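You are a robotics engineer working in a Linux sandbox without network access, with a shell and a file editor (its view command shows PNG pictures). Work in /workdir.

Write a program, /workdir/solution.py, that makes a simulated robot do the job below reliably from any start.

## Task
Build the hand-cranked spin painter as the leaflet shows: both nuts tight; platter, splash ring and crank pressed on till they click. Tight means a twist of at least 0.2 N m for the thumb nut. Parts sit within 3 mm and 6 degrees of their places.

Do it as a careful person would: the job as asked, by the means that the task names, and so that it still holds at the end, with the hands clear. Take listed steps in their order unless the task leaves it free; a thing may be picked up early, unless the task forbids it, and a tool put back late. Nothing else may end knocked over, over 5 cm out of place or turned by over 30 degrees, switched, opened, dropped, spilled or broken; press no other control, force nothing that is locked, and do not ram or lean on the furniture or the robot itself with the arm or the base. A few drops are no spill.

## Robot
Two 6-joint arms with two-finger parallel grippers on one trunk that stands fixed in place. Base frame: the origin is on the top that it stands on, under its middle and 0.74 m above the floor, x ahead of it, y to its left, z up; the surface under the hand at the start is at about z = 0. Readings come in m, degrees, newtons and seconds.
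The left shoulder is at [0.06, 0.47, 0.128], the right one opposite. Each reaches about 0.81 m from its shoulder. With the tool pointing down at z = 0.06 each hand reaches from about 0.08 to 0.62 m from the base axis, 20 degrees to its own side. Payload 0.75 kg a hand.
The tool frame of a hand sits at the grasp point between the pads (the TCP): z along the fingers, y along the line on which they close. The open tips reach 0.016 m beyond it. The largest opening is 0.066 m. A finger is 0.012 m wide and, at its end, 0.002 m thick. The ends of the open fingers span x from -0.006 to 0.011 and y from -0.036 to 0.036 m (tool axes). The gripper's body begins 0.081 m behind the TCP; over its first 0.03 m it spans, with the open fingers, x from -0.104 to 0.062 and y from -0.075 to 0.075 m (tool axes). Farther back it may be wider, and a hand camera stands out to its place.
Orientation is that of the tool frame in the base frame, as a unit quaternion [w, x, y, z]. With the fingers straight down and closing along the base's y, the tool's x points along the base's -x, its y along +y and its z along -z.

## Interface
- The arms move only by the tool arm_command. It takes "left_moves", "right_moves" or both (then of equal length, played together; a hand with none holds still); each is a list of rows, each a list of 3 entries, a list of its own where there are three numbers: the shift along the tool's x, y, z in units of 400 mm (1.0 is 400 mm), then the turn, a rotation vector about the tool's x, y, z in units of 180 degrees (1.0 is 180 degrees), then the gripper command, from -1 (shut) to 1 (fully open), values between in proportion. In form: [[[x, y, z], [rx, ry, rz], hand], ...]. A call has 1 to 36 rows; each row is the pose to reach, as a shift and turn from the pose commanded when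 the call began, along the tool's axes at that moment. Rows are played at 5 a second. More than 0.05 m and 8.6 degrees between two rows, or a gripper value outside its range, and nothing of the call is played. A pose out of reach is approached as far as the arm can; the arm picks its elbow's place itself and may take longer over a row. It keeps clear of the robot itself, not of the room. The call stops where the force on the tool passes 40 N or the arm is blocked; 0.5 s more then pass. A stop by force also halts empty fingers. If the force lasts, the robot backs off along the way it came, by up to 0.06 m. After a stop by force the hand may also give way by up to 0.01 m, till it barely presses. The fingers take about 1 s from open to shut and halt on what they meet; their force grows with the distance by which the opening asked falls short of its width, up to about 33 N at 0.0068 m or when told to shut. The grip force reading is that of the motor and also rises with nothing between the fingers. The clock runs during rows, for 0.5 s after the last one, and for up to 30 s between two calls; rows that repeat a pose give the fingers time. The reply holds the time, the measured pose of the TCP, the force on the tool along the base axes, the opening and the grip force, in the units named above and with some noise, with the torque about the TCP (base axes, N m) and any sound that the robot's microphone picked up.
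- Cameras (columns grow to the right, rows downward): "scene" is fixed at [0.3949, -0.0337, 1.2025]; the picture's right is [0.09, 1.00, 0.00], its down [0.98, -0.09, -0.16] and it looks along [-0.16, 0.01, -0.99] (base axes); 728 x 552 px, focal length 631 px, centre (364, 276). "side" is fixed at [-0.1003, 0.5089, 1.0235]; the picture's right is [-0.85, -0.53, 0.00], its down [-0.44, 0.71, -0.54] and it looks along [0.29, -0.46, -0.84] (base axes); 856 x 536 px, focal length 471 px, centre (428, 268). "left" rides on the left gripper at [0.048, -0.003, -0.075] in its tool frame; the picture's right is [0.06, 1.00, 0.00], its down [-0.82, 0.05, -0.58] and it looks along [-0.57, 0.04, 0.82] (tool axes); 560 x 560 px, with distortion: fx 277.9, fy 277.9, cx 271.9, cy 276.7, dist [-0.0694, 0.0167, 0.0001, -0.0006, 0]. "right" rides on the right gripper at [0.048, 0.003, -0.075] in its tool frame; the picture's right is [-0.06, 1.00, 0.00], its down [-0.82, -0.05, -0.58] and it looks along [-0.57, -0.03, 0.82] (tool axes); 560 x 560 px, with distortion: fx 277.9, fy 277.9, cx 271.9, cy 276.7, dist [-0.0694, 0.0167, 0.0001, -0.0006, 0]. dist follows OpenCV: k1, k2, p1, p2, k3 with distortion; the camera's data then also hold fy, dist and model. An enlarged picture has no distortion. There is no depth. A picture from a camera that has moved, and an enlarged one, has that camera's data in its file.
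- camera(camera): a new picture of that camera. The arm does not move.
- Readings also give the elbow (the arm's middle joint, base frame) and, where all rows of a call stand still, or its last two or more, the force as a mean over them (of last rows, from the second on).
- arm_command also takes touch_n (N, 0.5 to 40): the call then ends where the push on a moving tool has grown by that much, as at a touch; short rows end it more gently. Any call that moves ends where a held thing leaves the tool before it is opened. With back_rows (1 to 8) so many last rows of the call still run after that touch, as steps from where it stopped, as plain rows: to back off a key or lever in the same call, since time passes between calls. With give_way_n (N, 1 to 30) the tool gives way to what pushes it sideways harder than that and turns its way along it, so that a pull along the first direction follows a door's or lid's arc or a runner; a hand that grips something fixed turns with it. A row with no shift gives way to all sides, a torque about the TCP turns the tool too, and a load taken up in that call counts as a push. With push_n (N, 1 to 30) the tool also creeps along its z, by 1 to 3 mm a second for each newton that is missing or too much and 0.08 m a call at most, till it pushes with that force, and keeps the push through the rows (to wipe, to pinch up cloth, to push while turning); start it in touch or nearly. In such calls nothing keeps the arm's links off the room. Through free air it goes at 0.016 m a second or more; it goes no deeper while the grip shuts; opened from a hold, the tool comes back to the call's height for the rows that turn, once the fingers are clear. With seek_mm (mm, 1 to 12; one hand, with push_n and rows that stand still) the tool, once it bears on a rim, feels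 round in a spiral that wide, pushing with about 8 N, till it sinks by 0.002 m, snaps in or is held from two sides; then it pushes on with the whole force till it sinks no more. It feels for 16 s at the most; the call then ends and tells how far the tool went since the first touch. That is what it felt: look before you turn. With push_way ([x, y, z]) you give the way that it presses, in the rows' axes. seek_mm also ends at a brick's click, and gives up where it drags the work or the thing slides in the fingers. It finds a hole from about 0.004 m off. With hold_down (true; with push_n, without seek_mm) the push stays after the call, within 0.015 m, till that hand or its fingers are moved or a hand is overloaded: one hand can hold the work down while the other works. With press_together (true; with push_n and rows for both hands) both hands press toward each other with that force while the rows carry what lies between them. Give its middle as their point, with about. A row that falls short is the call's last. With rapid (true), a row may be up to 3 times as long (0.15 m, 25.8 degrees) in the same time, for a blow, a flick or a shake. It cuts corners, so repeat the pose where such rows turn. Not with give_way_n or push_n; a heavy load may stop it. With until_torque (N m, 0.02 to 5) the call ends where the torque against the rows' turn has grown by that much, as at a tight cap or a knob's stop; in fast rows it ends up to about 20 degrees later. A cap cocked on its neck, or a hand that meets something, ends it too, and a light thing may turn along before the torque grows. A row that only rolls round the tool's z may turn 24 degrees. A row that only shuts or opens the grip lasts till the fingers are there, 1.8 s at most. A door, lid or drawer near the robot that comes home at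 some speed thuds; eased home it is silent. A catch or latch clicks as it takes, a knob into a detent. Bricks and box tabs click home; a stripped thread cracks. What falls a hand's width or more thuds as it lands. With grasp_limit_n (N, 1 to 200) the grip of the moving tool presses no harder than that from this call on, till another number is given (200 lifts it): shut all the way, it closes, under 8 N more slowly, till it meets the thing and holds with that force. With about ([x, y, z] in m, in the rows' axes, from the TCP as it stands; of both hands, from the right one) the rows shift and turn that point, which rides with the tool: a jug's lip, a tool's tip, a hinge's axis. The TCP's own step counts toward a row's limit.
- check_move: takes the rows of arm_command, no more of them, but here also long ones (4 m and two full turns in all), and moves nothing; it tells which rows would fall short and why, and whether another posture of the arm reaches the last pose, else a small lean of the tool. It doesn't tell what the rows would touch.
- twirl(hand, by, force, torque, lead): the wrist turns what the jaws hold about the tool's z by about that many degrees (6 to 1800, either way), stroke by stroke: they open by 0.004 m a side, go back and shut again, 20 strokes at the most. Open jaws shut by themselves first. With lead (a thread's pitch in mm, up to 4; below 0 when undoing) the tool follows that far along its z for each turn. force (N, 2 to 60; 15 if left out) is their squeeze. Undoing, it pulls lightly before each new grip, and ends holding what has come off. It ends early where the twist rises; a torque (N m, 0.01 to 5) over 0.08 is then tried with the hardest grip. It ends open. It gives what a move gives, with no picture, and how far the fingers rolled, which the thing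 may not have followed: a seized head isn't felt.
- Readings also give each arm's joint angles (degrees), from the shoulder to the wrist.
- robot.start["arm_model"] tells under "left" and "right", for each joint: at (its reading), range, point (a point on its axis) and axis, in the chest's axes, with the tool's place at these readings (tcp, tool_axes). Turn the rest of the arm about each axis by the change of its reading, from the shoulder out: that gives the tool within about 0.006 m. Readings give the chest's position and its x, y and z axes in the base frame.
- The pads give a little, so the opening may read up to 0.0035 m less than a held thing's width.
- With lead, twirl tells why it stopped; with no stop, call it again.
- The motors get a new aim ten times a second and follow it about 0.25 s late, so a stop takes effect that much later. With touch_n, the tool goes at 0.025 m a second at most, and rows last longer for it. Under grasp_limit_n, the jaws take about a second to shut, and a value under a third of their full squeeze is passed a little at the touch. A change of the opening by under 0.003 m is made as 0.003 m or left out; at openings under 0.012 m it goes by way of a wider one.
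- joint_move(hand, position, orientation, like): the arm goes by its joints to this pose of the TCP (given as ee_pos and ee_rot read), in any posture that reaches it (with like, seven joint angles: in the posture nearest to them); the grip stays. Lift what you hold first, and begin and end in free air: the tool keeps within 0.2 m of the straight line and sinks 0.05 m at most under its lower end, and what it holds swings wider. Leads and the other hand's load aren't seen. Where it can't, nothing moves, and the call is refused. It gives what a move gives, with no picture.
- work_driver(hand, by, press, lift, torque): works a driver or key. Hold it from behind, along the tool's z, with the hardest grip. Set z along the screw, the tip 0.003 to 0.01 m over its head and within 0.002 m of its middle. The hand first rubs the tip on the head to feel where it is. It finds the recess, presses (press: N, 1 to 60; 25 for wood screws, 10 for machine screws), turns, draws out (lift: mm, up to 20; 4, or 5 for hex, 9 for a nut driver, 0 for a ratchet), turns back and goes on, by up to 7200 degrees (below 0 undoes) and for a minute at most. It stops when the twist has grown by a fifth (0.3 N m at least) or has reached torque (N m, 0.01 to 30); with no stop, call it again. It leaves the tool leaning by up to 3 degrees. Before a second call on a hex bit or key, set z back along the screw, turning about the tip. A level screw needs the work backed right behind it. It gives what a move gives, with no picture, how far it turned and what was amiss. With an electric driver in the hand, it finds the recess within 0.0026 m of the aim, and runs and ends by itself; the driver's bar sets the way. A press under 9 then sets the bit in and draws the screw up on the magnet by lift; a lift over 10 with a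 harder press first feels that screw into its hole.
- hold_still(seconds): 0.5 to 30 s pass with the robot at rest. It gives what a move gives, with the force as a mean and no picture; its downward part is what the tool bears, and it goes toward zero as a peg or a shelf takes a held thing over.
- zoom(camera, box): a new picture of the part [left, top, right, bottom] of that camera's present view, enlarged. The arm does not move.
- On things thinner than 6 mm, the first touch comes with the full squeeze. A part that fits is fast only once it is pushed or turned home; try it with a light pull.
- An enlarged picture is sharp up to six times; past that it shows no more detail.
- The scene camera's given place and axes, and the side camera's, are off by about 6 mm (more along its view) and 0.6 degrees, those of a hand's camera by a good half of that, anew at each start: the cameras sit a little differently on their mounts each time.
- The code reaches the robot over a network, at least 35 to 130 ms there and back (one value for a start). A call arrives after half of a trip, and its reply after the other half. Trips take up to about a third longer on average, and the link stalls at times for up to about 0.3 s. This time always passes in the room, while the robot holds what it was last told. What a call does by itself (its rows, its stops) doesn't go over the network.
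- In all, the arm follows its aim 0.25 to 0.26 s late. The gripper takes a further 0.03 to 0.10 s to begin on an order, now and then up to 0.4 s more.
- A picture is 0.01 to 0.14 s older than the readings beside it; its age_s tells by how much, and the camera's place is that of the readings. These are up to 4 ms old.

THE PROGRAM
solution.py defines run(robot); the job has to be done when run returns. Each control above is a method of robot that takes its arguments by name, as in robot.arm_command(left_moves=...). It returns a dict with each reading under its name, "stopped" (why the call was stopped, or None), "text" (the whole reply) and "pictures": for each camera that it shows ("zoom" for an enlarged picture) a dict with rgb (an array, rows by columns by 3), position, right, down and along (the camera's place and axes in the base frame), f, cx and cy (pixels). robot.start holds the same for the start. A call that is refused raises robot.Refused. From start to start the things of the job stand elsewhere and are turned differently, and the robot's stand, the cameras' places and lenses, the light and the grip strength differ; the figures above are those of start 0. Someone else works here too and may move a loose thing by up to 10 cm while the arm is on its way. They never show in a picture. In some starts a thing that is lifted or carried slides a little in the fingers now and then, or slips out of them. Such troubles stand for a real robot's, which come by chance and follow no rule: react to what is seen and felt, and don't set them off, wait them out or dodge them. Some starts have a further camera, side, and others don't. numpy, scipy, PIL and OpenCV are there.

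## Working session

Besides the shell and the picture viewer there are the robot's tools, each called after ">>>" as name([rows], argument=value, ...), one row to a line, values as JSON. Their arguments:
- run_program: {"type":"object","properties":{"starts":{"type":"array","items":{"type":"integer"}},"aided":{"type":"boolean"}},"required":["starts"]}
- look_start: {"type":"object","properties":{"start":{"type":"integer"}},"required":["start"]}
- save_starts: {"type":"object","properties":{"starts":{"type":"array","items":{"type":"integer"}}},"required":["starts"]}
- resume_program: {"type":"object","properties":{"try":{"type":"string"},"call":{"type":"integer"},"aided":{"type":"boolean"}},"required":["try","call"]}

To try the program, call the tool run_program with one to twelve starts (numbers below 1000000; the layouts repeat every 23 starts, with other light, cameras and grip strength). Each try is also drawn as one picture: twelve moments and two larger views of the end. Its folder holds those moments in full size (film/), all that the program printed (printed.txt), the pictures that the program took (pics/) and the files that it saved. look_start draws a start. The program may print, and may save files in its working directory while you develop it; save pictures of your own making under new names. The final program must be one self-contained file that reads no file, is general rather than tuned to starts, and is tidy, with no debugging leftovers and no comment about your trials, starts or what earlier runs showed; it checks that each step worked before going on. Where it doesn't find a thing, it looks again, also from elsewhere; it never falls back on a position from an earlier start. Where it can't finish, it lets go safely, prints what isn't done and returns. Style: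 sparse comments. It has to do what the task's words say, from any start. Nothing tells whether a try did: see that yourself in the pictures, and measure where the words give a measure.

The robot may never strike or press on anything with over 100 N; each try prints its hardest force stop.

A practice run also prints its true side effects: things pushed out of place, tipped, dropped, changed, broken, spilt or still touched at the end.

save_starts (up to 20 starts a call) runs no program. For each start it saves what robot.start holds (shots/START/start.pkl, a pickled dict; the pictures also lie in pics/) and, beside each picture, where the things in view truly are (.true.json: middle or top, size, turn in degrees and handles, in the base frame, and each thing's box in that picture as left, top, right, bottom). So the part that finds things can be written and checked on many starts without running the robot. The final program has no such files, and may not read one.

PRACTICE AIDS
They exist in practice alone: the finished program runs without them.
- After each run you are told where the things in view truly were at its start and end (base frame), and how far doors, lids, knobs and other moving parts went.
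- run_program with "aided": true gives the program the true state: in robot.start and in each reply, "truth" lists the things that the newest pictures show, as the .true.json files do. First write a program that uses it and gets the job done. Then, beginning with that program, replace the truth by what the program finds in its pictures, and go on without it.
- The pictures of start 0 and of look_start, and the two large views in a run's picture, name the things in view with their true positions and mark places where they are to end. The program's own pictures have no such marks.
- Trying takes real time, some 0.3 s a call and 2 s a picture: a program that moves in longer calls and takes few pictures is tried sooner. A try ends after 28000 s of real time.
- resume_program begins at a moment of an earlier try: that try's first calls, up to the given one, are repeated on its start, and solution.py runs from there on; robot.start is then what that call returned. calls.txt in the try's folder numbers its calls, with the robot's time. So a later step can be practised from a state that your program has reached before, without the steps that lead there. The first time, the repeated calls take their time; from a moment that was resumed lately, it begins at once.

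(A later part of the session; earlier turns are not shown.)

```bash
cd /workdir && cat src/b_arm.py
```

```text
# ---------------------------------------------------------------- arms

PINCH = shift(3.5 * MM, 0, 16.5 * MM)
FINGER = [Convex([(-2, -0.5, 18), (10, -0.5, 19), (-2, 2.5, 17), (10, 2.5, 18),
                  (-23, 7, -55), (28, 7, -55), (-23, 33, -55), (28, 33, -55)]),
          box((-23, 6, -90), (34, 45, -50))]
HAND = [box((-36, -76, -150), (36, 76, -80)), box((-115, -30, -170), (64, 30, -80)),
        box((30, -22, -90), (64, 22, -70)), Round(45, -240, -140)]
UPPER_ARM, FOREARM = box((-15, -50, 0), (60, 50, 300)), Round(38, -40, 300)


def fingers(width):
    """Both fingers, in the tool's frame."""
    one = placed(FINGER, shift(y=width / 2))
    return one + placed(one, np.diag([1.0, -1.0, 1.0, 1.0]))


def reachable(q):
    return np.isfinite(q).all()


class Arm:
    """One arm. Joint vectors are as the motors read them; poses are the true ones."""

    UPPER, FORE, HAND = np.array([0.0595, 0.0, 0.3]), 0.3, 0.1997
    OPEN = 0.066
    LOW = np.array([-170, -95, 8, -170, 15, -168]) * DEG
    HIGH = np.array([170, 66, 170, 170, 120, 168]) * DEG
    PROBES = np.r_[np.zeros((1, 6)), 1e-5 * np.eye(6)]
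    CUBE = np.array(list(itertools.product(np.linspace(-1, 1, 9), repeat=3)))

    def __init__(self, robot, side):
        self.robot, self.side = robot, side
        model = robot.start["arm_model"][side]
        self.shoulder = np.round(np.add(model["point"][1], robot.start["chest position"]), 3)
        s = np.sign(model["axis"][0][2])
        self.signs = np.array([s, 1, 1, s, 1, s])
        self.error = np.zeros(20)
        self.read(robot.start)
        self.aim, self.grip, self.adrift = self.q.copy(), 1.0, True
        self.slack = np.zeros(6)
        self.lens = Picture(robot.start["pictures"][side], side)
        self.mount = inv(self.chain(self.q)[-1]) @ self.lens.given

    def chain(self, q):
        """Frames of shoulder, elbow, wrist and tool."""
        q = np.asarray(q)
        shoulder = shift(*self.shoulder) @ turn(2, q[..., 0]) @ turn(1, q[..., 1])
        elbow = shoulder @ shift(*self.UPPER) @ turn(1, q[..., 2])
        wrist = elbow @ shift(z=self.FORE) @ turn(2, q[..., 3]) @ turn(1, q[..., 4])
        return shoulder, elbow, wrist, wrist @ turn(2, q[..., 5]) @ shift(z=self.HAND)

    def solve(self, T):
        """Joints of the ideal arm for poses; not a number where there are none."""
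        w = T[..., :3, 3] - self.HAND * T[..., :3, 2] - self.shoulder
        a, d = norm(self.UPPER), norm(w)
        d = np.where((d > 0.05) & (d < a + self.FORE), d, np.nan)
        bend = np.arctan2(self.UPPER[0], self.UPPER[2])
        q1 = np.arctan2(w[..., 1], w[..., 0])
        q2 = np.arccos(w[..., 2] / d) - np.arccos((a * a + d * d - self.FORE ** 2) / (2 * a * d)) - bend
        q3 = np.arccos((d * d - a * a - self.FORE ** 2) / (2 * a * self.FORE)) + bend
        R = turn(1, -q2 - q3) @ turn(2, -q1) @ T
        return np.stack([q1, q2, q3, np.arctan2(R[..., 1, 2], R[..., 0, 2]),
                         np.arccos(R[..., 2, 2].clip(-1, 1)), np.arctan2(R[..., 2, 1], -R[..., 2, 0])], -1)

    @staticmethod
    def levers(q):
        """How gravity bears on shoulder, elbow and wrist."""
        hand = np.sin(q[..., 1] + q[..., 2] + q[..., 4])
        fore = np.sin(q[..., 1] + q[..., 2]) + hand / 3
        return np.stack([0 * hand, 1.5 * np.sin(q[..., 1] + 0.2) + fore, fore, 0 * hand, hand, 0 * hand], -1)

    def bias(self, q, error=None):
        """What the joints truly stand at beyond their readings: offsets and sag."""
        e = self.error if error is None else error
        return e[:6] + self.levers(q) * (0, e[12], e[13], 0, e[14], 0)

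    def friction(self, q):
        """How far an aim must lead its joint before that moves."""
        return np.array([0.2, 0.12 + 0.2 * self.levers(q)[1], 0.4, 0.15, 0.15, 0.2]) * DEG

    def lead(self, q, way):
        return q + np.sign(way) * self.friction(q) - self.levers(q) * (0, 0.6, 0.5, 0, 0.5, 0) * DEG

    def stand(self, error=None):
        """How the arm's foot sits differently from its model."""
        e = self.error if error is None else error
        return shift(*self.shoulder) @ twist([*e[15:], 0]) @ shift(*-self.shoulder)

    def tool(self, q=None, error=None):
        q = self.q if q is None else q
        return self.stand(error) @ self.chain(q + self.bias(q, error))[-1]

    def camera(self, q=None, error=None):
        e = self.error if error is None else error
        return self.tool(q, e) @ twist(e[6:12]) @ self.mount

    def joints(self, T):
        """Readings at which the tool truly has these poses; not a number where it cannot."""
        q = self.solve(inv(self.stand()) @ T)
        q = q - self.bias(q - self.error[:6])
        return np.where(np.all((q > self.LOW) & (q < self.HIGH), -1, keepdims=True), q, np.nan)

    def read(self, reply):
        self.reply = reply
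        w, x, y, z = reply[self.side + "_ee_rot"]
        T = frame(Rotation.from_quat([x, y, z, w]).as_matrix(), reply[self.side + "_ee_pos"])
        q = np.delete(reply[self.side + "_joint angles"], 2) * self.signs * DEG
        F = self.chain(q + self.PROBES)[-1]
        J = (F[1:, :3, 3] - F[0, :3, 3]).T / 1e-5
        # The place is read more finely than the angles, so it corrects them.
        self.q = q + J.T @ np.linalg.solve(J @ J.T + 0.01 * np.eye(3), T[:3, 3] - F[0, :3, 3])
        self.width = reply[self.side + "_grip_width"]
        self.force = np.array(reply.get(self.side + "_mean force", reply[self.side + "_force"]))
        return reply

    def play(self, path, grip=None, **options):
        """Sends the motors' aims through these joint vectors, one a row."""
        if not reachable(path):
            raise Failed("a pose is out of reach")
        self.grip = self.grip if grip is None else grip
        aim, q = self.aim, self.q
        for k in range(0, len(path), 36):
            rows = [[(D[:3, 3] / 0.4).tolist(), (rotvec(D) / np.pi).tolist(), float(self.grip)]
                    for D in inv(self.chain(self.aim)[-1]) @ self.chain(path[k:k + 36])[-1]]
            reply = self.read(self.robot.arm_command(**{self.side + "_moves": rows}, **options))
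            self.aim = np.array(path[k:k + 36][-1])
            if reply["stopped"]:
                self.aim, self.adrift = self.q.copy(), True
                break
        band, moved = self.friction(self.q), self.q - q
        self.slack = np.where(abs(moved) > 0.15 * DEG, np.sign(moved) * band,
                              np.clip(self.slack + self.aim - aim - moved, -band, band))
        return reply

    def rows(self, waypoints, last, step=0.035, angle=7.5 * DEG):
        """Joint vectors from `last` through the waypoints, a row apart."""
        path = []
        for q in waypoints:
            F = self.chain(np.linspace(last, q, 9))[-1]
            metres = 8 * norm(np.diff(F[:, :3, 3], axis=0)).max()
            turned = 8 * max(norm(rotvec(inv(a) @ b)) for a, b in zip(F, F[1:]))
            n = int(np.ceil(max(metres / step, turned / angle, 1e-6)))
            path += list(np.linspace(last, q, n + 1)[1:])
            last = q
        return path

    def travel(self, waypoints, grip=None):
        if not reachable(waypoints):
            raise Failed("a pose is out of reach")
        if self.adrift:
            self.aim, self.adrift = self.lead(self.q, 0), False
            T = self.chain(self.aim)[-1]
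            self.read(self.robot.joint_move(hand=self.side, position=T[:3, 3].tolist(),
                                            orientation=np.roll(Rotation.from_matrix(T[:3, :3]).as_quat(), 1).tolist()))
        aims, way = [], np.zeros(6)
        for last, q in zip([self.q, *waypoints], waypoints):
            way = np.where(abs(q - last) > 0.05 * DEG, q - last, way)
            aims.append(self.lead(q, way))
        return self.play(self.rows(aims, self.aim), grip)

    def rates(self, at):
        """How a frame on the tool moves with the joints, and the joints with a pure shift of the aim."""
        true, ideal = (np.array([difference(T, F[0]) for T in F[1:]]).T / 1e-5
                       for F in (self.tool(self.q + self.PROBES) @ at, self.chain(self.q + self.PROBES)[-1]))
        return true, np.linalg.inv(ideal)[:, :3]

    def shifted(self, shifts):
        """Aims that keep the present one's orientation, which the robot follows only in coarse steps."""
        return self.solve(np.array([shift(*d) for d in shifts]) @ self.chain(self.aim)[-1])

    def glide(self, goal, at):
        """Brings a frame that rides with the tool to a point, allowing for the slack of each joint."""
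        J, per_shift = self.rates(at)
        best = wanted = goal - (self.tool() @ at)[:3, 3]
        band = self.friction(self.q)
        for span in (6 * MM, 1.5 * MM, 0.4 * MM):
            shifts = best + span * self.CUBE
            pull = self.slack + shifts @ per_shift.T
            misses = (pull - pull.clip(-band, band)) @ J[:3].T - wanted
            best = shifts[(norm(misses * (1, 1, 0.4)) ** 2 + 0.002 * norm(shifts - wanted) ** 2).argmin()]
        self.play(self.shifted(np.linspace(0, best, 2 + int(norm(best) / 0.012))[1:]))

    def move_by(self, *ways, **options):
        """Shifts the aim, through these offsets from where it is, whatever the tool meets."""
        J, per_shift = self.rates(PINCH)
        corners = np.linalg.solve(J[:3] @ per_shift, np.array([(0, 0, 0), *ways]).T).T
        shifts = [d for a, b in zip(corners, corners[1:]) for d in np.linspace(a, b, 2 + int(norm(b - a) / 0.006))[1:]]
        return self.play(self.shifted(shifts), **options)

    def opening(self, width):
        return float(np.clip(2 * width / self.OPEN - 1, -1, 1))

    def fouls_body(self, q):
        D = inv(self.chain(self.aim)[-1]) @ self.chain(q)[-1]
        row = [(D[:3, 3] / 0.4).tolist(), (rotvec(D) / np.pi).tolist(), self.grip]
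        return "short" in self.robot.check_move(**{self.side + "_moves": [row]})["text"]

    def solids(self):
        shoulder, elbow, _, tool = self.stand() @ np.array(self.chain(self.q + self.bias(self.q)))
        return [UPPER_ARM.moved(shoulder), FOREARM.moved(elbow), *placed(HAND + fingers(self.width), tool)]

    def look(self, box=None):
        if box is None:
            data = self.robot.camera(camera=self.side)["pictures"][self.side]
        else:
            data = self.robot.zoom(camera=self.side, box=[int(b) for b in box])["pictures"]["zoom"]
        picture = Picture(data, self.side)
        picture.joints = self.solve(picture.given @ inv(self.mount))
        picture.masks = placed(fingers(self.width), inv(twist(self.error[6:12]) @ self.mount))
        picture.T = self.camera(picture.joints)
        return picture
```

```bash
cd /workdir && cat src/c_calib.py src/d_fit.py src/e_kinds.py
```

```text
# ---------------------------------------------------------------- calibration

def landmarks(picture):
    """Marks on the table top, found in a view straightened onto it."""
    cell = 0.7 * MM
    reach = 1.6 * picture.eye[2] if picture.joints is not None else 3.0
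    border = picture.ground(np.array(list(itertools.product((0, 0.5, 1), repeat=2))) * picture.size)
    low = np.maximum(np.maximum(border.min(0), picture.eye - reach)[:2], (-0.15, -0.7))
    high = np.minimum(np.minimum(border.max(0), picture.eye + reach)[:2], (0.7, 0.7))
    if np.any(high - low < 0.03):
        return None
    grid = np.stack(np.meshgrid(*map(np.arange, low, high, (cell, cell)), [0.0], indexing="ij"), -1)[:, :, 0]
    uv = picture.project(grid)
    image = cv2.GaussianBlur(sample(picture.rgb, uv), (0, 0), 1.0).astype(np.float32) + 8
    usable = picture.inside(uv) & (image.max(2) > 75) & (norm((grid - picture.eye)[..., :2]) < reach)
    if usable.sum() < 1000:
        return None
    hue = np.diff(np.log(image), axis=2)
    grey = np.clip(250 * norm((hue - np.median(hue[usable], 0)) * (1.5, 1)), 0, 255).astype(np.uint8)
    mask = cv2.erode(usable.astype(np.uint8), np.ones((11, 11)))
    keys, looks = cv2.SIFT_create(700, contrastThreshold=0.015, enable_precise_upscale=True).detectAndCompute(grey, mask)
    if len(keys) < 10:
        return None
    places = low + cell * np.array([k.pt[::-1] for k in keys])
    return places, looks, picture.rays(picture.project(np.c_[places, np.zeros(len(places))]))


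def shared_marks(a, b):
    pairs = np.array([(m.queryIdx, m.trainIdx) for m, n in cv2.BFMatcher().knnMatch(a[1], b[1], k=2)
                      if m.distance < 0.8 * n.distance], int).reshape(-1, 2)
    pairs = pairs[norm(a[0][pairs[:, 0]] - b[0][pairs[:, 1]]) < 0.08]
    if len(pairs) < 10:
        return None
    H, good = cv2.findHomography(a[0][pairs[:, 0]] / MM, b[0][pairs[:, 1]] / MM, cv2.RANSAC, 0.8)
    if H is None or good.sum() < 10:
        return None
    pairs = pairs[good.ravel() > 0]
    pairs = pairs[::1 + len(pairs) // 40]
    return a[2][pairs[:, 0]], b[2][pairs[:, 1]]


class Calibration:
    """Joint offsets and camera poses that make all views of the table agree."""

    ARM = np.r_[[3 * DEG] * 6, [3 * MM] * 3, [0.4 * DEG] * 3, [0.1 * DEG] * 3, 7 * MM, 7 * MM, 3 * MM, [0.5 * DEG] * 2]
    FIXED = np.r_[[6 * MM] * 3, [0.6 * DEG] * 3]

    def __init__(self, arms, fixed):
        self.arms = arms
        self.spread = np.concatenate([self.ARM] * len(arms) + [self.FIXED] * len(fixed))
        ends = np.cumsum([0] + [len(self.ARM)] * len(arms) + [len(self.FIXED)] * len(fixed))
        self.slots = dict(zip([*arms, *fixed], map(slice, ends, ends[1:])))
        self.values = np.zeros(len(self.spread))
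        self.views, self.links = [], []

    def pose(self, picture, values=None):
        own = (self.values if values is None else values)[self.slots[picture.source]]
        if picture.source in self.arms:
            return self.arms[picture.source].camera(picture.joints, own)
        return picture.given @ twist(own)

    def add(self, picture):
        marks = landmarks(picture)
        if marks is None:
            return
        for k, (other, theirs) in enumerate(self.views):
            if picture.source in self.arms or other.source != picture.source:
                shared = shared_marks(marks, theirs)
                if shared:
                    self.links.append((len(self.views), k, *shared))
        self.views.append((picture, marks))

    def gaps(self, values):
        poses = [self.pose(picture, values) for picture, _ in self.views]
        return np.concatenate([on_plane(poses[i], a) - on_plane(poses[j], b)
                               for i, j, a, b in self.links])[:, :2].ravel() / (0.5 * MM)

    def solve(self):
        """Returns, for each arm, how many of its views agree with another one."""
        if not self.links:
            return dict.fromkeys(self.arms, 0)
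        x = self.values / self.spread
        for scale in (40, 20, 10, 5, 2.5, 1.5, 1, 1, 1):
            r = self.gaps(x * self.spread)
            J = np.array([self.gaps((x + d) * self.spread) - r for d in 1e-4 * np.eye(len(x))]) / 1e-4
            weighted = J / (1 + (r / scale) ** 2)
            x -= np.linalg.solve(weighted @ J.T + np.eye(len(x)), weighted @ r + x)
        self.values = x * self.spread
        for side, arm in self.arms.items():
            arm.error = self.values[self.slots[side]]
        for picture, _ in self.views:
            picture.T = self.pose(picture)
        pieces = np.split(np.abs(self.gaps(self.values)), np.cumsum([2 * len(a) for _, _, a, _ in self.links]))
        agreed = {k for link, r in zip(self.links, pieces) if np.median(r) < 1.5 for k in link[:2]}
        return {side: sum(self.views[k][0].source == side for k in agreed) for side in self.arms}



# ---------------------------------------------------------------- fitting shapes to pictures

def outline(solids, picture, others=()):
    """The pieces of edge that a picture shows, with their pixels and normals there."""
    pieces = np.concatenate([solid.edges(picture.eye) for solid in solids])
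    pieces = pieces[in_sight(picture, pieces.mean(1), [*solids, *others, *picture.blinds])]
    ends = picture.project(pieces)
    return pieces.mean(1), unit(ends[:, 1] - ends[:, 0])[:, ::-1] * (1, -1)


def nudge(pivot, step):
    return pivot @ twist(step) @ inv(pivot)


def pixel_shifts(picture, points, pivot, spread):
    uv = picture.project(points)
    return uv, np.array([picture.project(apply(nudge(pivot, row), points)) - uv
                         for row in np.diag(1e-3 * spread)]) * 1e3


def contrast(across, along):
    return np.maximum(across - along, 0) / (across + along + 0.07 ** 2)


def search(solids, T, picture, pivot, spread, others=()):
    """Tries a grid of small moves about the pivot. Returns the best pose, its score and the grid's steps."""
    points, normals = outline(placed(solids, T), picture, others)
    if len(points) < 10:
        return T, 0.0, spread
    every = 1 + len(points) // 160
    uv, shifts = pixel_shifts(picture, points[::every], pivot, spread)
    reach, cell = norm(shifts).mean(1), 1.0
    while np.prod(2 * np.floor(reach / cell) + 1) > 2500:
        cell *= 1.15
    counts = np.floor(reach / cell)
    grid = np.stack(np.meshgrid(*[np.arange(-n, n + 1) / max(n, 1) for n in counts]), -1).reshape(-1, 6)
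    room = np.abs(shifts).sum(0) + 4 * cell
    low = np.maximum((uv - room).min(0), 0).astype(int)
    crop = picture.tones[low[1]:int((uv + room)[:, 1].max()), low[0]:int((uv + room)[:, 0].max())]
    crop = cv2.resize(crop, None, fx=1 / cell, fy=1 / cell, interpolation=cv2.INTER_AREA)
    gx, gy = cv2.Sobel(crop, -1, 1, 0, scale=0.25), cv2.Sobel(crop, -1, 0, 1, scale=0.25)
    xx, xy, yy = (gx * gx).sum(2), (gx * gy).sum(2), (gy * gy).sum(2)
    angles = np.arange(8, dtype=np.float32)[:, None, None] * np.pi / 8
    across = (xx + yy + (xx - yy) * np.cos(2 * angles)) / 2 + xy * np.sin(2 * angles)
    maps = contrast(across, xx + yy - across) * np.minimum(0.6 + across ** 2 / (across ** 2 + 0.002), 1.4)
    bins = np.round(np.arctan2(*normals[::every].T[::-1]) * 8 / np.pi).astype(int) % 8
    at = ((uv - low + 0.5 + np.tensordot(grid, shifts, 1)) / cell).astype(int)
    scores = maps[bins, at[..., 1].clip(0, len(xx) - 1), at[..., 0].clip(0, xx.shape[1] - 1)].mean(1)
    scores *= 1 - 0.04 * (grid ** 2).sum(1)
    return nudge(pivot, grid[scores.argmax()] * spread) @ T, scores.max(), spread / np.maximum(counts, 1)


def nearest_edges(picture, uv, normals, window):
    """How far along each normal the likeliest edge lies, and how clear it is."""
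    steps = np.arange(-window - 1, window + 1.01, 0.25)
    spots = uv[:, None] + steps[:, None] * normals[:, None]
    a, b, c = (sample(picture.tones, spots + k * normals[:, None, ::-1] * (1, -1)) for k in (-1, 0, 1))
    across = norm((a + b + c)[:, 8:] - (a + b + c)[:, :-8]) ** 2 / 9
    peak = np.pad((across[:, 1:-1] >= across[:, 2:]) & (across[:, 1:-1] >= across[:, :-2]), ((0, 0), (1, 1)))
    clear = peak * contrast(across, norm(a - c)[:, 4:-4] ** 2) * np.exp(-(steps[4:-4] / window) ** 2)
    return steps[4:-4][clear.argmax(1)], clear.max(1)


def refine(solids, T, pictures, pivot, spread, others=(), windows=(4, 3, 2, 2)):
    """Draws the shape's edges onto the pictures'. Returns the pose and the share of edges that were met."""
    x, start = np.zeros(6), T
    for window in windows:
        rows = []
        for picture in pictures:
            points, normals = outline(placed(solids, T), picture, others)
            if len(points) >= 10:
                uv, shifts = pixel_shifts(picture, points, pivot, spread)
                rows.append(((shifts * normals).sum(2).T, *nearest_edges(picture, uv, normals, window)))
        if not rows:
            return start, 0.0
        J, gaps, clear = map(np.concatenate, zip(*rows))
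        weighted = J.T * clear / (1 + (2.5 * gaps / window) ** 2) * min(1, 100 / len(gaps))
        x += np.linalg.solve(weighted @ J + 4 * np.eye(6), weighted @ gaps - 4 * x)
        T = nudge(pivot, x * spread) @ start
    return T, clear.mean()


def match(solids, T, picture, spread, pivot=None, others=()):
    """Finds a shape within `spread` (three shifts, three turns about the pivot) of a pose."""
    spread = np.array(spread, float)
    at = shift(*T[:3, 3]) if pivot is None else pivot
    found, _, steps = search(solids, T, picture, at, spread, others)
    at = shift(*found[:3, 3]) if pivot is None else pivot
    found = search(solids, found, picture, at, np.minimum(2 * steps, spread), others)[0]
    return refine(solids, found, [picture], at, spread, others)


# ---------------------------------------------------------------- the kit

SMALL, MEDIUM, LARGE, POST = -58.6, -13.5, 66.5, 145.0


def lying(height, slope=0.0, side=1):
    return shift(z=height * MM) @ turn(1, slope * DEG) @ turn(0, side * np.pi / 2)


def inverted(height):
    return shift(z=height * MM) @ turn(0, np.pi)


class Kind:
    """A sort of part: z up from its underside, x along it. It looks alike every `period` degrees."""

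    def __init__(self, name, paints, solids, period=0, rests=(), coloured=None):
        self.name, self.paints, self.solids, self.period = name, paints.split(), solids, period * DEG
        self.coloured = solids[:coloured]
        points = hull(self.coloured)
        self.coloured_hull = points[ConvexHull(points).vertices]
        self.rests = list(rests) or [np.eye(4)]
        self.hull = hull(solids)
        self.height, self.radius = self.hull[:, 2].max(), norm(self.hull[:, :2]).max()


def gear(count, *steps):
    heights = [10] + [top for _, top in steps]
    return [Round(1.25 * count + 2.3, 0, 10, count=count)] + [
        Round(radius, low, top, bevel=1) for (radius, top), low in zip(steps, heights)]


BASE = Kind("base", "brown", [Block((-165, -62.3, 0), (165, 62.3, 16))]
            + [Round(3, 16, 46, bevel=1, x=x) for x in (SMALL, MEDIUM, LARGE)]
            + [Round(4, 16, 76, bevel=1, x=x) for x in (-POST, POST)], 360, coloured=1)
COLLAR = Kind("axle collar", "white", [Round(10, 0, 8, bore=3.35)])
SMALL_GEAR = Kind("small gear", "blue", gear(12, (9.95, 27), (5.95, 50.5), (4, 60)), 30)
MEDIUM_GEAR = Kind("medium gear", "red", gear(24, (10, 26)), 15)
LARGE_GEAR = Kind("large gear", "yellow", gear(40, (12, 26), (7, 40), (4, 52)), 9)
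SPACER = Kind("long spacer", "black", [Round(11, 0, 35, bore=4.45)])
BRIDGE = Kind("bridge plate", "white", [Block((-163, -24, 0), (163, 24, 8), [(-POST, 4.7), (POST, 4.7), (LARGE, 7.7)]),
                                        Round(12, 8, 17, bore=6.6, x=SMALL)], 360, [shift(z=12 * MM), np.eye(4)], 1)
WASHER = Kind("washer", "white", [Round(12, 0, 2, bore=4.35)], 0, [shift(z=13 * MM)])
NUT = Kind("thumb nut", "brass", [Round(13.25, 2.8, 13.2, bore=4.3)])
TUB = Kind("splash tub", "pink", [Round(62, 0, 56, bore=58.85), Round(58.85, 0, 4, bore=15), Round(15.7, 4, 11, bore=12.55)])
PLATTER = Kind("platter", "black sheen", [Round(39.8, 12, 16, bevel=1), Block((-17, -17, 16), (17, 17, 24)),
                                    Block((-15, -15, 24), (15, 15, 26))], 90)
CANVAS = Kind("small blank canvas", "cream", [Block((-24.9, -24.9, 0), (24.9, 24.9, 17.5))], 90)
RING = Kind("splash ring", "white", [Round(66.1, 0, 9, bore=46.2), Round(49.4, 9, 22, bore=46.2)])
CRANK = Kind("crank", "green", [Round(12, 0, 14, bore=4.15), Block((10, -6.8, 0), (46.3, 6.8, 6.3)),
                                Round(8, 6.3, 33, bevel=1.5, x=38)], 360,
             [lying(12, 6), lying(12, 6, -1), np.eye(4)], 2)
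WASHER_REST = Kind("washer rest", "brown", [Block((-45, -16, 0), (45, 16, 5))]
                   + [Block((x - 5, -16, 5), (x + 5, 16, 13)) for x in (-26, 26)], 180)
BRIDGE_REST = Kind("bridge rest", "brown", [Block((-94, -8, 0), (94, 8, 4))]
                   + [Block((x - 6, -22, 0), (x + 6, 22, 12)) for x in (-100, 100)], 180)
LEAFLET = placed([Block((0, -210, 0), (0.5, 210, 305))], turn(1, 30 * DEG))


class Grip:
    """Where the fingertips pinch a part (mm), and the part's width there."""

    def __init__(self, width, z, x=0.0, y=0.0, yaws=(0, 180), force=20):
        self.width, self.place, self.yaws, self.force = width * MM, np.array([x, y, z]) * MM, yaws, force

    def tools(self):
        """Poses of the tool in the part's frame."""
        return [tool_pose(self.place + 5 * MM * abs(np.sin(pitch)) * UP, yaw * DEG, pitch) @ inv(PINCH)
                for yaw in self.yaws for pitch in np.arange(-60, 61, 10) * DEG]


GRIPS = {
    COLLAR: [Grip(20, 1.8, yaws=[0])],
    SMALL_GEAR: [Grip(19.9, 15, yaws=[0, 15])],
    MEDIUM_GEAR: [Grip(20, 14, yaws=[0], force=30)],
    LARGE_GEAR: [Grip(24, 14, yaws=[0], force=30)],
    SPACER: [Grip(22, 20, yaws=[0])],
    BRIDGE: [Grip(48, 1.5, force=200)],
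    WASHER: [Grip(24, -2.5, yaws=[0], force=12)],
    NUT: [Grip(26, 4.5, x=-3, yaws=[0])],
    TUB: [Grip(31.4, 5.5, yaws=[0], force=200)],
    PLATTER: [Grip(34, 17.5, yaws=[0], force=200)],
    CANVAS: [Grip(49.8, 5, yaws=[0], force=12)],
    RING: [Grip(3.2, 11, y=47.8, force=200)],
    CRANK: [Grip(24, 5, force=200), Grip(16, 22, x=38, yaws=[90, -90], force=200)],
}


class Seat:
    """A part's place on the base (mm): where it ends, and at what height it first meets its host."""

    def __init__(self, kind, x, z, mouth, host=BASE):
        self.kind, self.host, self.at, self.depth = kind, host, shift(x * MM, 0, z * MM), (mouth - z) * MM


SEATS = [*(Seat(COLLAR, x, 16, 46) for x in (SMALL, MEDIUM, LARGE)),
         Seat(SMALL_GEAR, SMALL, 24, 46), Seat(MEDIUM_GEAR, MEDIUM, 24, 46), Seat(LARGE_GEAR, LARGE, 24, 46),
         *(Seat(SPACER, x, 16, 76) for x in (-POST, POST)),
         Seat(BRIDGE, 0, 51, 84),
         *(Seat(WASHER, x, 59, 76) for x in (-POST, POST)),
         *(Seat(NUT, x, 61, 76) for x in (-POST, POST)),
         Seat(TUB, SMALL, 59, 68, BRIDGE), Seat(PLATTER, SMALL, 74.5, 84, SMALL_GEAR),
         Seat(CANVAS, SMALL, 90.5, 100.5, PLATTER), Seat(RING, SMALL, 109, 115, TUB),
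         Seat(CRANK, LARGE, 64, 76, LARGE_GEAR)]
KIT = collections.Counter([BASE, *(seat.kind for seat in SEATS)])
STACKS = [{WASHER, WASHER_REST}, {BRIDGE, BRIDGE_REST}]
```

```bash
cd /workdir && cat src/f_find.py src/g_room.py
```

```text
# ---------------------------------------------------------------- finding parts

# Brightness, red over green and green over blue, as logarithms against the table: middle and tolerance.
PAINTS = {
    "table": ((-0.1, 0.0, 0.0), (0.7, 0.1, 0.12)),
    "white": ((0.1, -0.15, -0.26), (0.7, 0.13, 0.15)),
    "cream": ((0.1, -0.13, -0.22), (0.7, 0.13, 0.13)),
    "black": ((-1.1, -0.11, -0.2), (0.85, 0.14, 0.17)),
    "sheen": ((-0.6, -0.14, -0.25), (1.1, 0.14, 0.18)),
    "brown": ((-0.65, 0.05, -0.13), (0.55, 0.13, 0.13)),
    "brass": ((-0.2, 0.03, 0.5), (0.9, 0.3, 0.36)),
    "yellow": ((-0.25, 0.0, 0.95), (0.8, 0.22, 0.5)),
    "red": ((-0.55, 0.72, -0.25), (0.8, 0.35, 0.25)),
    "blue": ((-0.75, -0.47, -0.57), (0.9, 0.28, 0.28)),
    "pink": ((-0.2, 0.33, -0.42), (0.8, 0.27, 0.22)),
    "green": ((-0.5, -0.48, 0.15), (0.8, 0.25, 0.28)),
}
WORK_AREA = np.array([[-0.14, -0.76], [0.74, 0.62]])


def table_tone(picture):
    spots = np.mgrid[0:0.5:0.01, -0.5:0.5:0.01, 0:1].reshape(3, -1).T
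    tones = sample(picture.tones, picture.project(spots[in_sight(picture, spots, picture.blinds)]))
    return np.median(tones[(tones[:, 0] - tones[:, 2] > 0.15) & (tones[:, 1] > np.log(80))], 0)


def painted(picture, paint, points=None):
    """Where a picture has a paint's colour: at these points, or as a mask."""
    tones = picture.tones if points is None else sample(picture.tones, picture.project(points))
    middle, tolerance = np.float32(PAINTS[paint])
    mix = np.float32([[1 / 3, 1, 0], [1 / 3, -1, 1], [1 / 3, 0, -1]])
    return ((((tones - picture.table) @ mix - middle) / tolerance) ** 2).sum(-1) < 1


def colour_share(kind, T, picture, others=()):
    points = np.concatenate([apply(T @ solid.at, solid.core) for solid in kind.coloured])
    seen = in_sight(picture, points, [*others, *picture.blinds])
    return max(painted(picture, paint, points[seen]).mean() for paint in kind.paints) if seen.sum() > 3 else 0.0


def blobs(picture, paint):
    mask = cv2.morphologyEx(painted(picture, paint).astype(np.uint8), cv2.MORPH_OPEN, np.ones((2, 2), np.uint8))
    contours, nesting = cv2.findContours(mask, cv2.RETR_CCOMP, cv2.CHAIN_APPROX_SIMPLE)
    return [cv2.convexHull(c).astype(np.float32) for k, c in enumerate(contours)
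            if nesting[0, k, 3] < 0 and cv2.contourArea(c) > 30]


def centroid(polygon):
    m = cv2.moments(polygon)
    return np.array([m["m10"], m["m01"]]) / max(m["m00"], 1e-9)


def guesses(kind, blob, picture):
    """Poses in which a part would look about like this patch of colour."""
    area, middle = cv2.contourArea(blob), centroid(blob)
    found = []
    for rest in kind.rests:
        points = apply(rest, kind.coloured_hull)
        height = points[:, 2].mean()
        spot = picture.ground(middle, height)[0] * (1, 1, 0)
        if np.any(spot[:2] < WORK_AREA[0]) or np.any(spot[:2] > WORK_AREA[1]):
            continue
        span = kind.period if upright(rest) else 2 * np.pi
        trials = []
        for yaw in np.arange(0, span, 7.5 * DEG) if span > np.pi / 4 else [0.0]:
            T = shift(*spot) @ turn(2, yaw) @ shift(*-points.mean(0)[:2])
            shape = cv2.convexHull(picture.project(apply(T, points)).astype(np.float32))
            own, off = cv2.contourArea(shape), middle - centroid(shape)
            if not 0.15 < area / (own + 1) < 4:
                break
            both = cv2.intersectConvexConvex(shape + np.float32(off), blob)[0]
            T[:2, 3] += (spot - picture.ground(middle - off, height)[0])[:2]
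            trials.append((both / (own + area - both), T @ rest))
        found += [trial for k, trial in enumerate(trials)
                  if trial[0] >= max(0.45, trials[k - 1][0], trials[(k + 1) % len(trials)][0])]
    found.sort(key=lambda trial: -trial[0])
    return [T for share, T in found[:6] if share > found[0][0] - 0.15]


def upright(T):
    return T[2, 2] > 0.97


def judge(kind, T, picture, reach, others=()):
    """Fits a resting part near a pose. Returns the pose and a score from 0 to 1."""
    swing = min(kind.period / 2 if upright(T) else 1, 10 * DEG + 6 * DEG * (kind.radius < 0.1))
    T, edges = match(kind.solids, T, picture, [reach, reach, 0, 0, 0, swing], others=others)
    return T, edges * min(1.0, colour_share(kind, T, picture, others) / 0.7)


def sightings(picture, kinds):
    patches = {paint: blobs(picture, paint) for paint in {paint for kind in kinds for paint in kind.paints}}
    for kind in kinds:
        for blob in itertools.chain(*map(patches.get, kind.paints)):
            for guess in guesses(kind, blob, picture):
                whole = in_sight(picture, apply(guess, kind.coloured_hull), picture.blinds).mean()
                sharp = 2 * kind.radius * picture.f / norm(guess[:3, 3] - picture.eye)
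                if whole > 0.7 and sharp > 13:
                    T, score = judge(kind, guess, picture, 4 * MM + 0.12 * kind.radius)
                    if score > 0.3:
                        yield kind, T, score * min(1.0, sharp / 30)


def alike(kind, a, b):
    turned = wrap(yaw_of(a) - yaw_of(b), kind.period) if kind.period > np.pi / 4 else 0
    return norm(a[:3, 3] - b[:3, 3]) < 7 * MM and a[:3, 2] @ b[:3, 2] > 0.9 and abs(turned) < 20 * DEG


def ranked(seen):
    """The sightings, best first, each scored together with those that agree with it."""
    scored = []
    for kind, T, score in seen:
        support = sorted((s for other, U, s in seen if other is kind and alike(kind, T, U)), reverse=True)
        scored.append((kind, T, score + 0.25 * sum(support[1:4])))
    return sorted(scored, key=lambda sighting: -sighting[2])


def find_leaflet(pictures):
    """The foot of the leaflet: the pose that has paper on its sheet and bare table round its foot."""
    sheet = apply(turn(1, 30 * DEG), np.mgrid[0:1, -0.2:0.201:0.05, 0.01:0.2:0.06].reshape(3, -1).T)
    bare = np.r_[np.mgrid[-0.012:0, -0.2:0.201:0.04, 0:1].reshape(3, -1).T,
                 np.mgrid[-0.02:0.03:0.01, -0.222:0.23:0.444, 0:1].reshape(3, -1).T]
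    places = np.mgrid[0.38:0.66:0.008, -0.32:0.25:0.008, 0:1].reshape(3, -1).T
    best = (-np.inf, None)
    masks = [[painted(picture, paint).astype(np.float32) for paint in ("table", "white")] for picture in pictures]
    for yaw in np.arange(-12, 13, 3) * DEG:
        score = np.zeros(len(places))
        for picture, (table, white) in zip(pictures, masks):
            for points, mask in ((sheet, white - 2 * table), (bare, table - 2 * white)):
                uv = picture.project(places[:, None] + apply(turn(2, yaw), points))
                score += (sample(mask, uv) * picture.inside(uv)).mean(1)
        if score.max() > best[0]:
            best = score.max(), flat(*places[score.argmax()], yaw)
    foot = best[1]
    for picture in pictures[:1]:
        foot = match(LEAFLET, foot, picture, [0.02, 0.05, 0, 0, 0, 4 * DEG])[0]
    return foot


# ---------------------------------------------------------------- room and routes

class Part:
    def __init__(self, kind, T, score=1.0):
        self.kind, self.T, self.score, self.fitted = kind, T, score, False

    @property
    def solids(self):
        return placed(self.kind.solids, self.T)

    @property
    def footprint(self):
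        return footprint(apply(self.T, self.kind.hull))


def footprint(points):
    return cv2.convexHull((points[:, :2] / MM).astype(np.float32))


def overlap(a, b):
    return cv2.intersectConvexConvex(a, b)[0] / min(cv2.contourArea(a), cv2.contourArea(b))


class Room:
    """What stands on the table, and ways for an arm to get past it."""

    SHEET = np.mgrid[0:1, -0.21:0.211:0.015, 0:0.31:0.015].reshape(3, -1).T
    TENT = np.r_[apply(turn(1, 30 * DEG), SHEET), apply(shift(0.305) @ turn(1, -30 * DEG), SHEET)]
    CRUISE = 0.085

    def __init__(self, arms):
        self.parts, self.leaflet = [], None
        feet = [shift(*arm.shoulder[:2]) for arm in arms]
        self.feet = [[Round(50, 0, 70)], *([Round(118, 0, 15).moved(T)] for T in feet)]
        self.body = hull([*sum(self.feet, []), Round(25, 70, 300), *(Round(70, 15, 110).moved(T) for T in feet)])

    def solids(self, *skip):
        return [solid for part in self.parts if part not in skip for solid in part.solids]

    def taken(self):
        """Footprints of the robot and the leaflet."""
        return [footprint(hull(foot)) for foot in self.feet] + [footprint(apply(self.leaflet, self.TENT))]

    def obstacles(self, *skip):
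        """Points, each with the distance to keep from it."""
        groups = [(self.body, 5 * MM)] + [(apply(part.T, part.kind.hull), 0) for part in self.parts if part not in skip]
        if self.leaflet is not None:
            groups.append((apply(self.leaflet, self.TENT), 14 * MM))
        return np.concatenate([np.c_[points, np.full(len(points), pad)] for points, pad in groups])

    def clearance(self, arm, q, width, obstacles, load=()):
        """The least room, up to 3 cm, round arm, hand and load; the table is not counted."""
        shoulder, elbow, _, tool = arm.stand() @ np.array(arm.chain(q + arm.bias(q)))
        hand = placed([*HAND, *fingers(width), *load], tool)
        near = obstacles[norm(obstacles[:, :3] - tool[:3, 3]) < 0.26]
        high = obstacles[obstacles[:, 2] > 0.15]
        gaps = [(solid.distance(near[:, :3]) - near[:, 3]).min(initial=0.03) for solid in hand]
        gaps.append((FOREARM.moved(elbow).distance(high[:, :3]) - high[:, 3]).min(initial=0.03))
        # Walls may stand close beyond the shoulder, the outermost part and the leaflet.
        side, corners = np.sign(arm.shoulder[1]), hull(hand[:len(HAND)])
        outermost = max([side * arm.shoulder[1] - 0.02] + [side * part.T[1, 3] for part in self.parts])
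        gaps.append(outermost + 0.11 - (side * corners[:, 1]).max())
        gaps.append(max(0.112, outermost + 0.13 - side * arm.shoulder[1])
                    - (side * (apply(shoulder, UPPER_ARM.hull) - arm.shoulder)[:, 1]).max())
        if self.leaflet is not None:
            gaps.append(self.leaflet[0, 3] + 0.25 - corners[:, 0].max())
        return min(*gaps, corners[:, 2].min() - 0.01)

    @staticmethod
    def via(arm, q, height, radius):
        """Joints for the tool raised to a height and, as asked or as needed, drawn in towards the shoulder."""
        T = arm.tool(q)
        T[2, 3] = max(T[2, 3], height)
        out = (T[:3, 3] - arm.shoulder) * (1, 1, 0)
        pulls = (norm(out) - radius if radius else 0) + np.arange(0, 0.3, 0.01)
        options = arm.joints(np.array([shift(*-pull * unit(out)) for pull in pulls]) @ T)
        return options[np.isfinite(options[:, 0]).argmax()]

    def route(self, arm, goal, width, load=(), skip=()):
        """Waypoints from where the arm is to some joints."""
        obstacles, ends = self.obstacles(*skip), np.array([arm.q, goal])
        tools = arm.tool(ends)
        tips = tools[:, :3, 3]
        at_ends = np.array([self.clearance(arm, q, width, obstacles, load) for q in ends])
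        hang = max(T[2, 3] - hull(placed([*fingers(width), *load], T))[:, 2].min() for T in tools)
        heights = self.CRUISE + hang + np.array([0, 0.035, 0.07, 0.11, 0.16])
        options = [[goal]] if norm(tips[0, :2] - tips[1, :2]) < 0.05 else []
        for radius, height in itertools.product((None, 0.45, 0.33), heights):
            options.append([self.via(arm, q, height, r) for q, r in zip(ends[[0, 0, 1, 1]], (None, radius, radius, None))] + [goal])
        best = (-4 * MM, None)
        for waypoints in filter(reachable, options):
            spare = np.inf
            for q in arm.rows(waypoints, arm.q, 0.02):
                away = norm(arm.tool(q)[:3, 3] - tips)
                wanted = min(18 * MM, *(at_ends - 2 * MM + 0.15 * away))
                spare = min(spare, self.clearance(arm, q, width, obstacles, load) - wanted)
                if spare <= best[0]:
                    break
            if spare > best[0]:
                best = spare, waypoints
            if spare >= 0:
                break
        if best[1] is None:
            raise Failed("there is no clear way for the arm")
        return best[1]


Stance = collections.namedtuple("Stance", "cost tool hover")
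Plan = collections.namedtuple("Plan", "cost arm grip pick place")
HOVER, JAW_ROOM = 0.022, 0.012


def stances(arm, kind, T, G, rise, lean):
    """The ways to have the tool at G on a part at T, cheapest first, with the joints that hover over each."""
    period = kind.period or 15 * DEG
    tools = T @ turn(2, np.arange(0, 2 * np.pi - 1e-3, period)) @ G
    q, hover = arm.joints(tools), arm.joints(shift(z=rise) @ tools)
    leans = np.arccos(np.clip(-tools[:, 2, 2], -1, 1))
    costs = (leans / (15 * DEG)) ** 2 + ((35 - hover[:, 2] / DEG).clip(0) / 10) ** 2 + (q[:, 5] / (130 * DEG)) ** 4
    usable = np.isfinite(costs) & (leans < lean) & (abs(tools[:, 2, 1]) < 0.13)
    return sorted((Stance(*s) for s in zip(costs[usable], tools[usable], hover[usable])), key=lambda s: s.cost)


def best_stance(room, arm, options, width, obstacles, bound):
    best = Stance(bound, None, None)
    for stance in options:
        if stance.cost >= best.cost:
            break
        gap = min(room.clearance(arm, q, width, obstacles) for q in (arm.joints(stance.tool), stance.hover))
        cost = stance.cost + (max(0.0, 10 * MM - gap) / (5 * MM)) ** 2
        if gap > 1.5 * MM and cost < best.cost and hull(placed(fingers(width)[::2], stance.tool))[:, 2].min() > -2.5 * MM:
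            best = stance._replace(cost=cost)
    return best if best.tool is not None else None


def plan_carry(room, arms, part, start, goal, depth=0.0, lean=np.inf, grips=None, bound=40.0, barred=()):
    """The cheapest arm, grip and stances for carrying a part from one pose to another, or None."""
    kind, obstacles, choices, best = part.kind, room.obstacles(part), [], None
    for arm, grip in itertools.product(arms, grips or GRIPS[kind]):
        for G in grip.tools():
            picks = [s for s in stances(arm, kind, start, G, pick_rise(kind, start, G), 62 * DEG)
                     if not any(norm(difference(s.tool, T) * (10, 10, 10, 1, 1, 1)) < 0.3 for T in barred)]
            places = stances(arm, kind, goal, G, depth + HOVER, lean) if picks else None
            if places:
                choices.append((picks[0].cost + places[0].cost, arm, grip, picks, places))
    for least, arm, grip, picks, places in sorted(choices, key=lambda choice: choice[0]):
        if least >= bound:
            break
        width = min(grip.width + JAW_ROOM, Arm.OPEN)
        pick = best_stance(room, arm, picks, width, obstacles, bound - places[0].cost)
        place = pick and best_stance(room, arm, places, width, obstacles, bound - pick.cost)
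        if place:
            bound = pick.cost + place.cost
            best = Plan(bound, arm, grip, pick, place)
    return best


def pick_rise(kind, T, G):
    """How far over its grip the hand waits and looks."""
    return HOVER + max(0.0, apply(T, kind.hull)[:, 2].max() - (T @ G @ PINCH)[2, 3])
```

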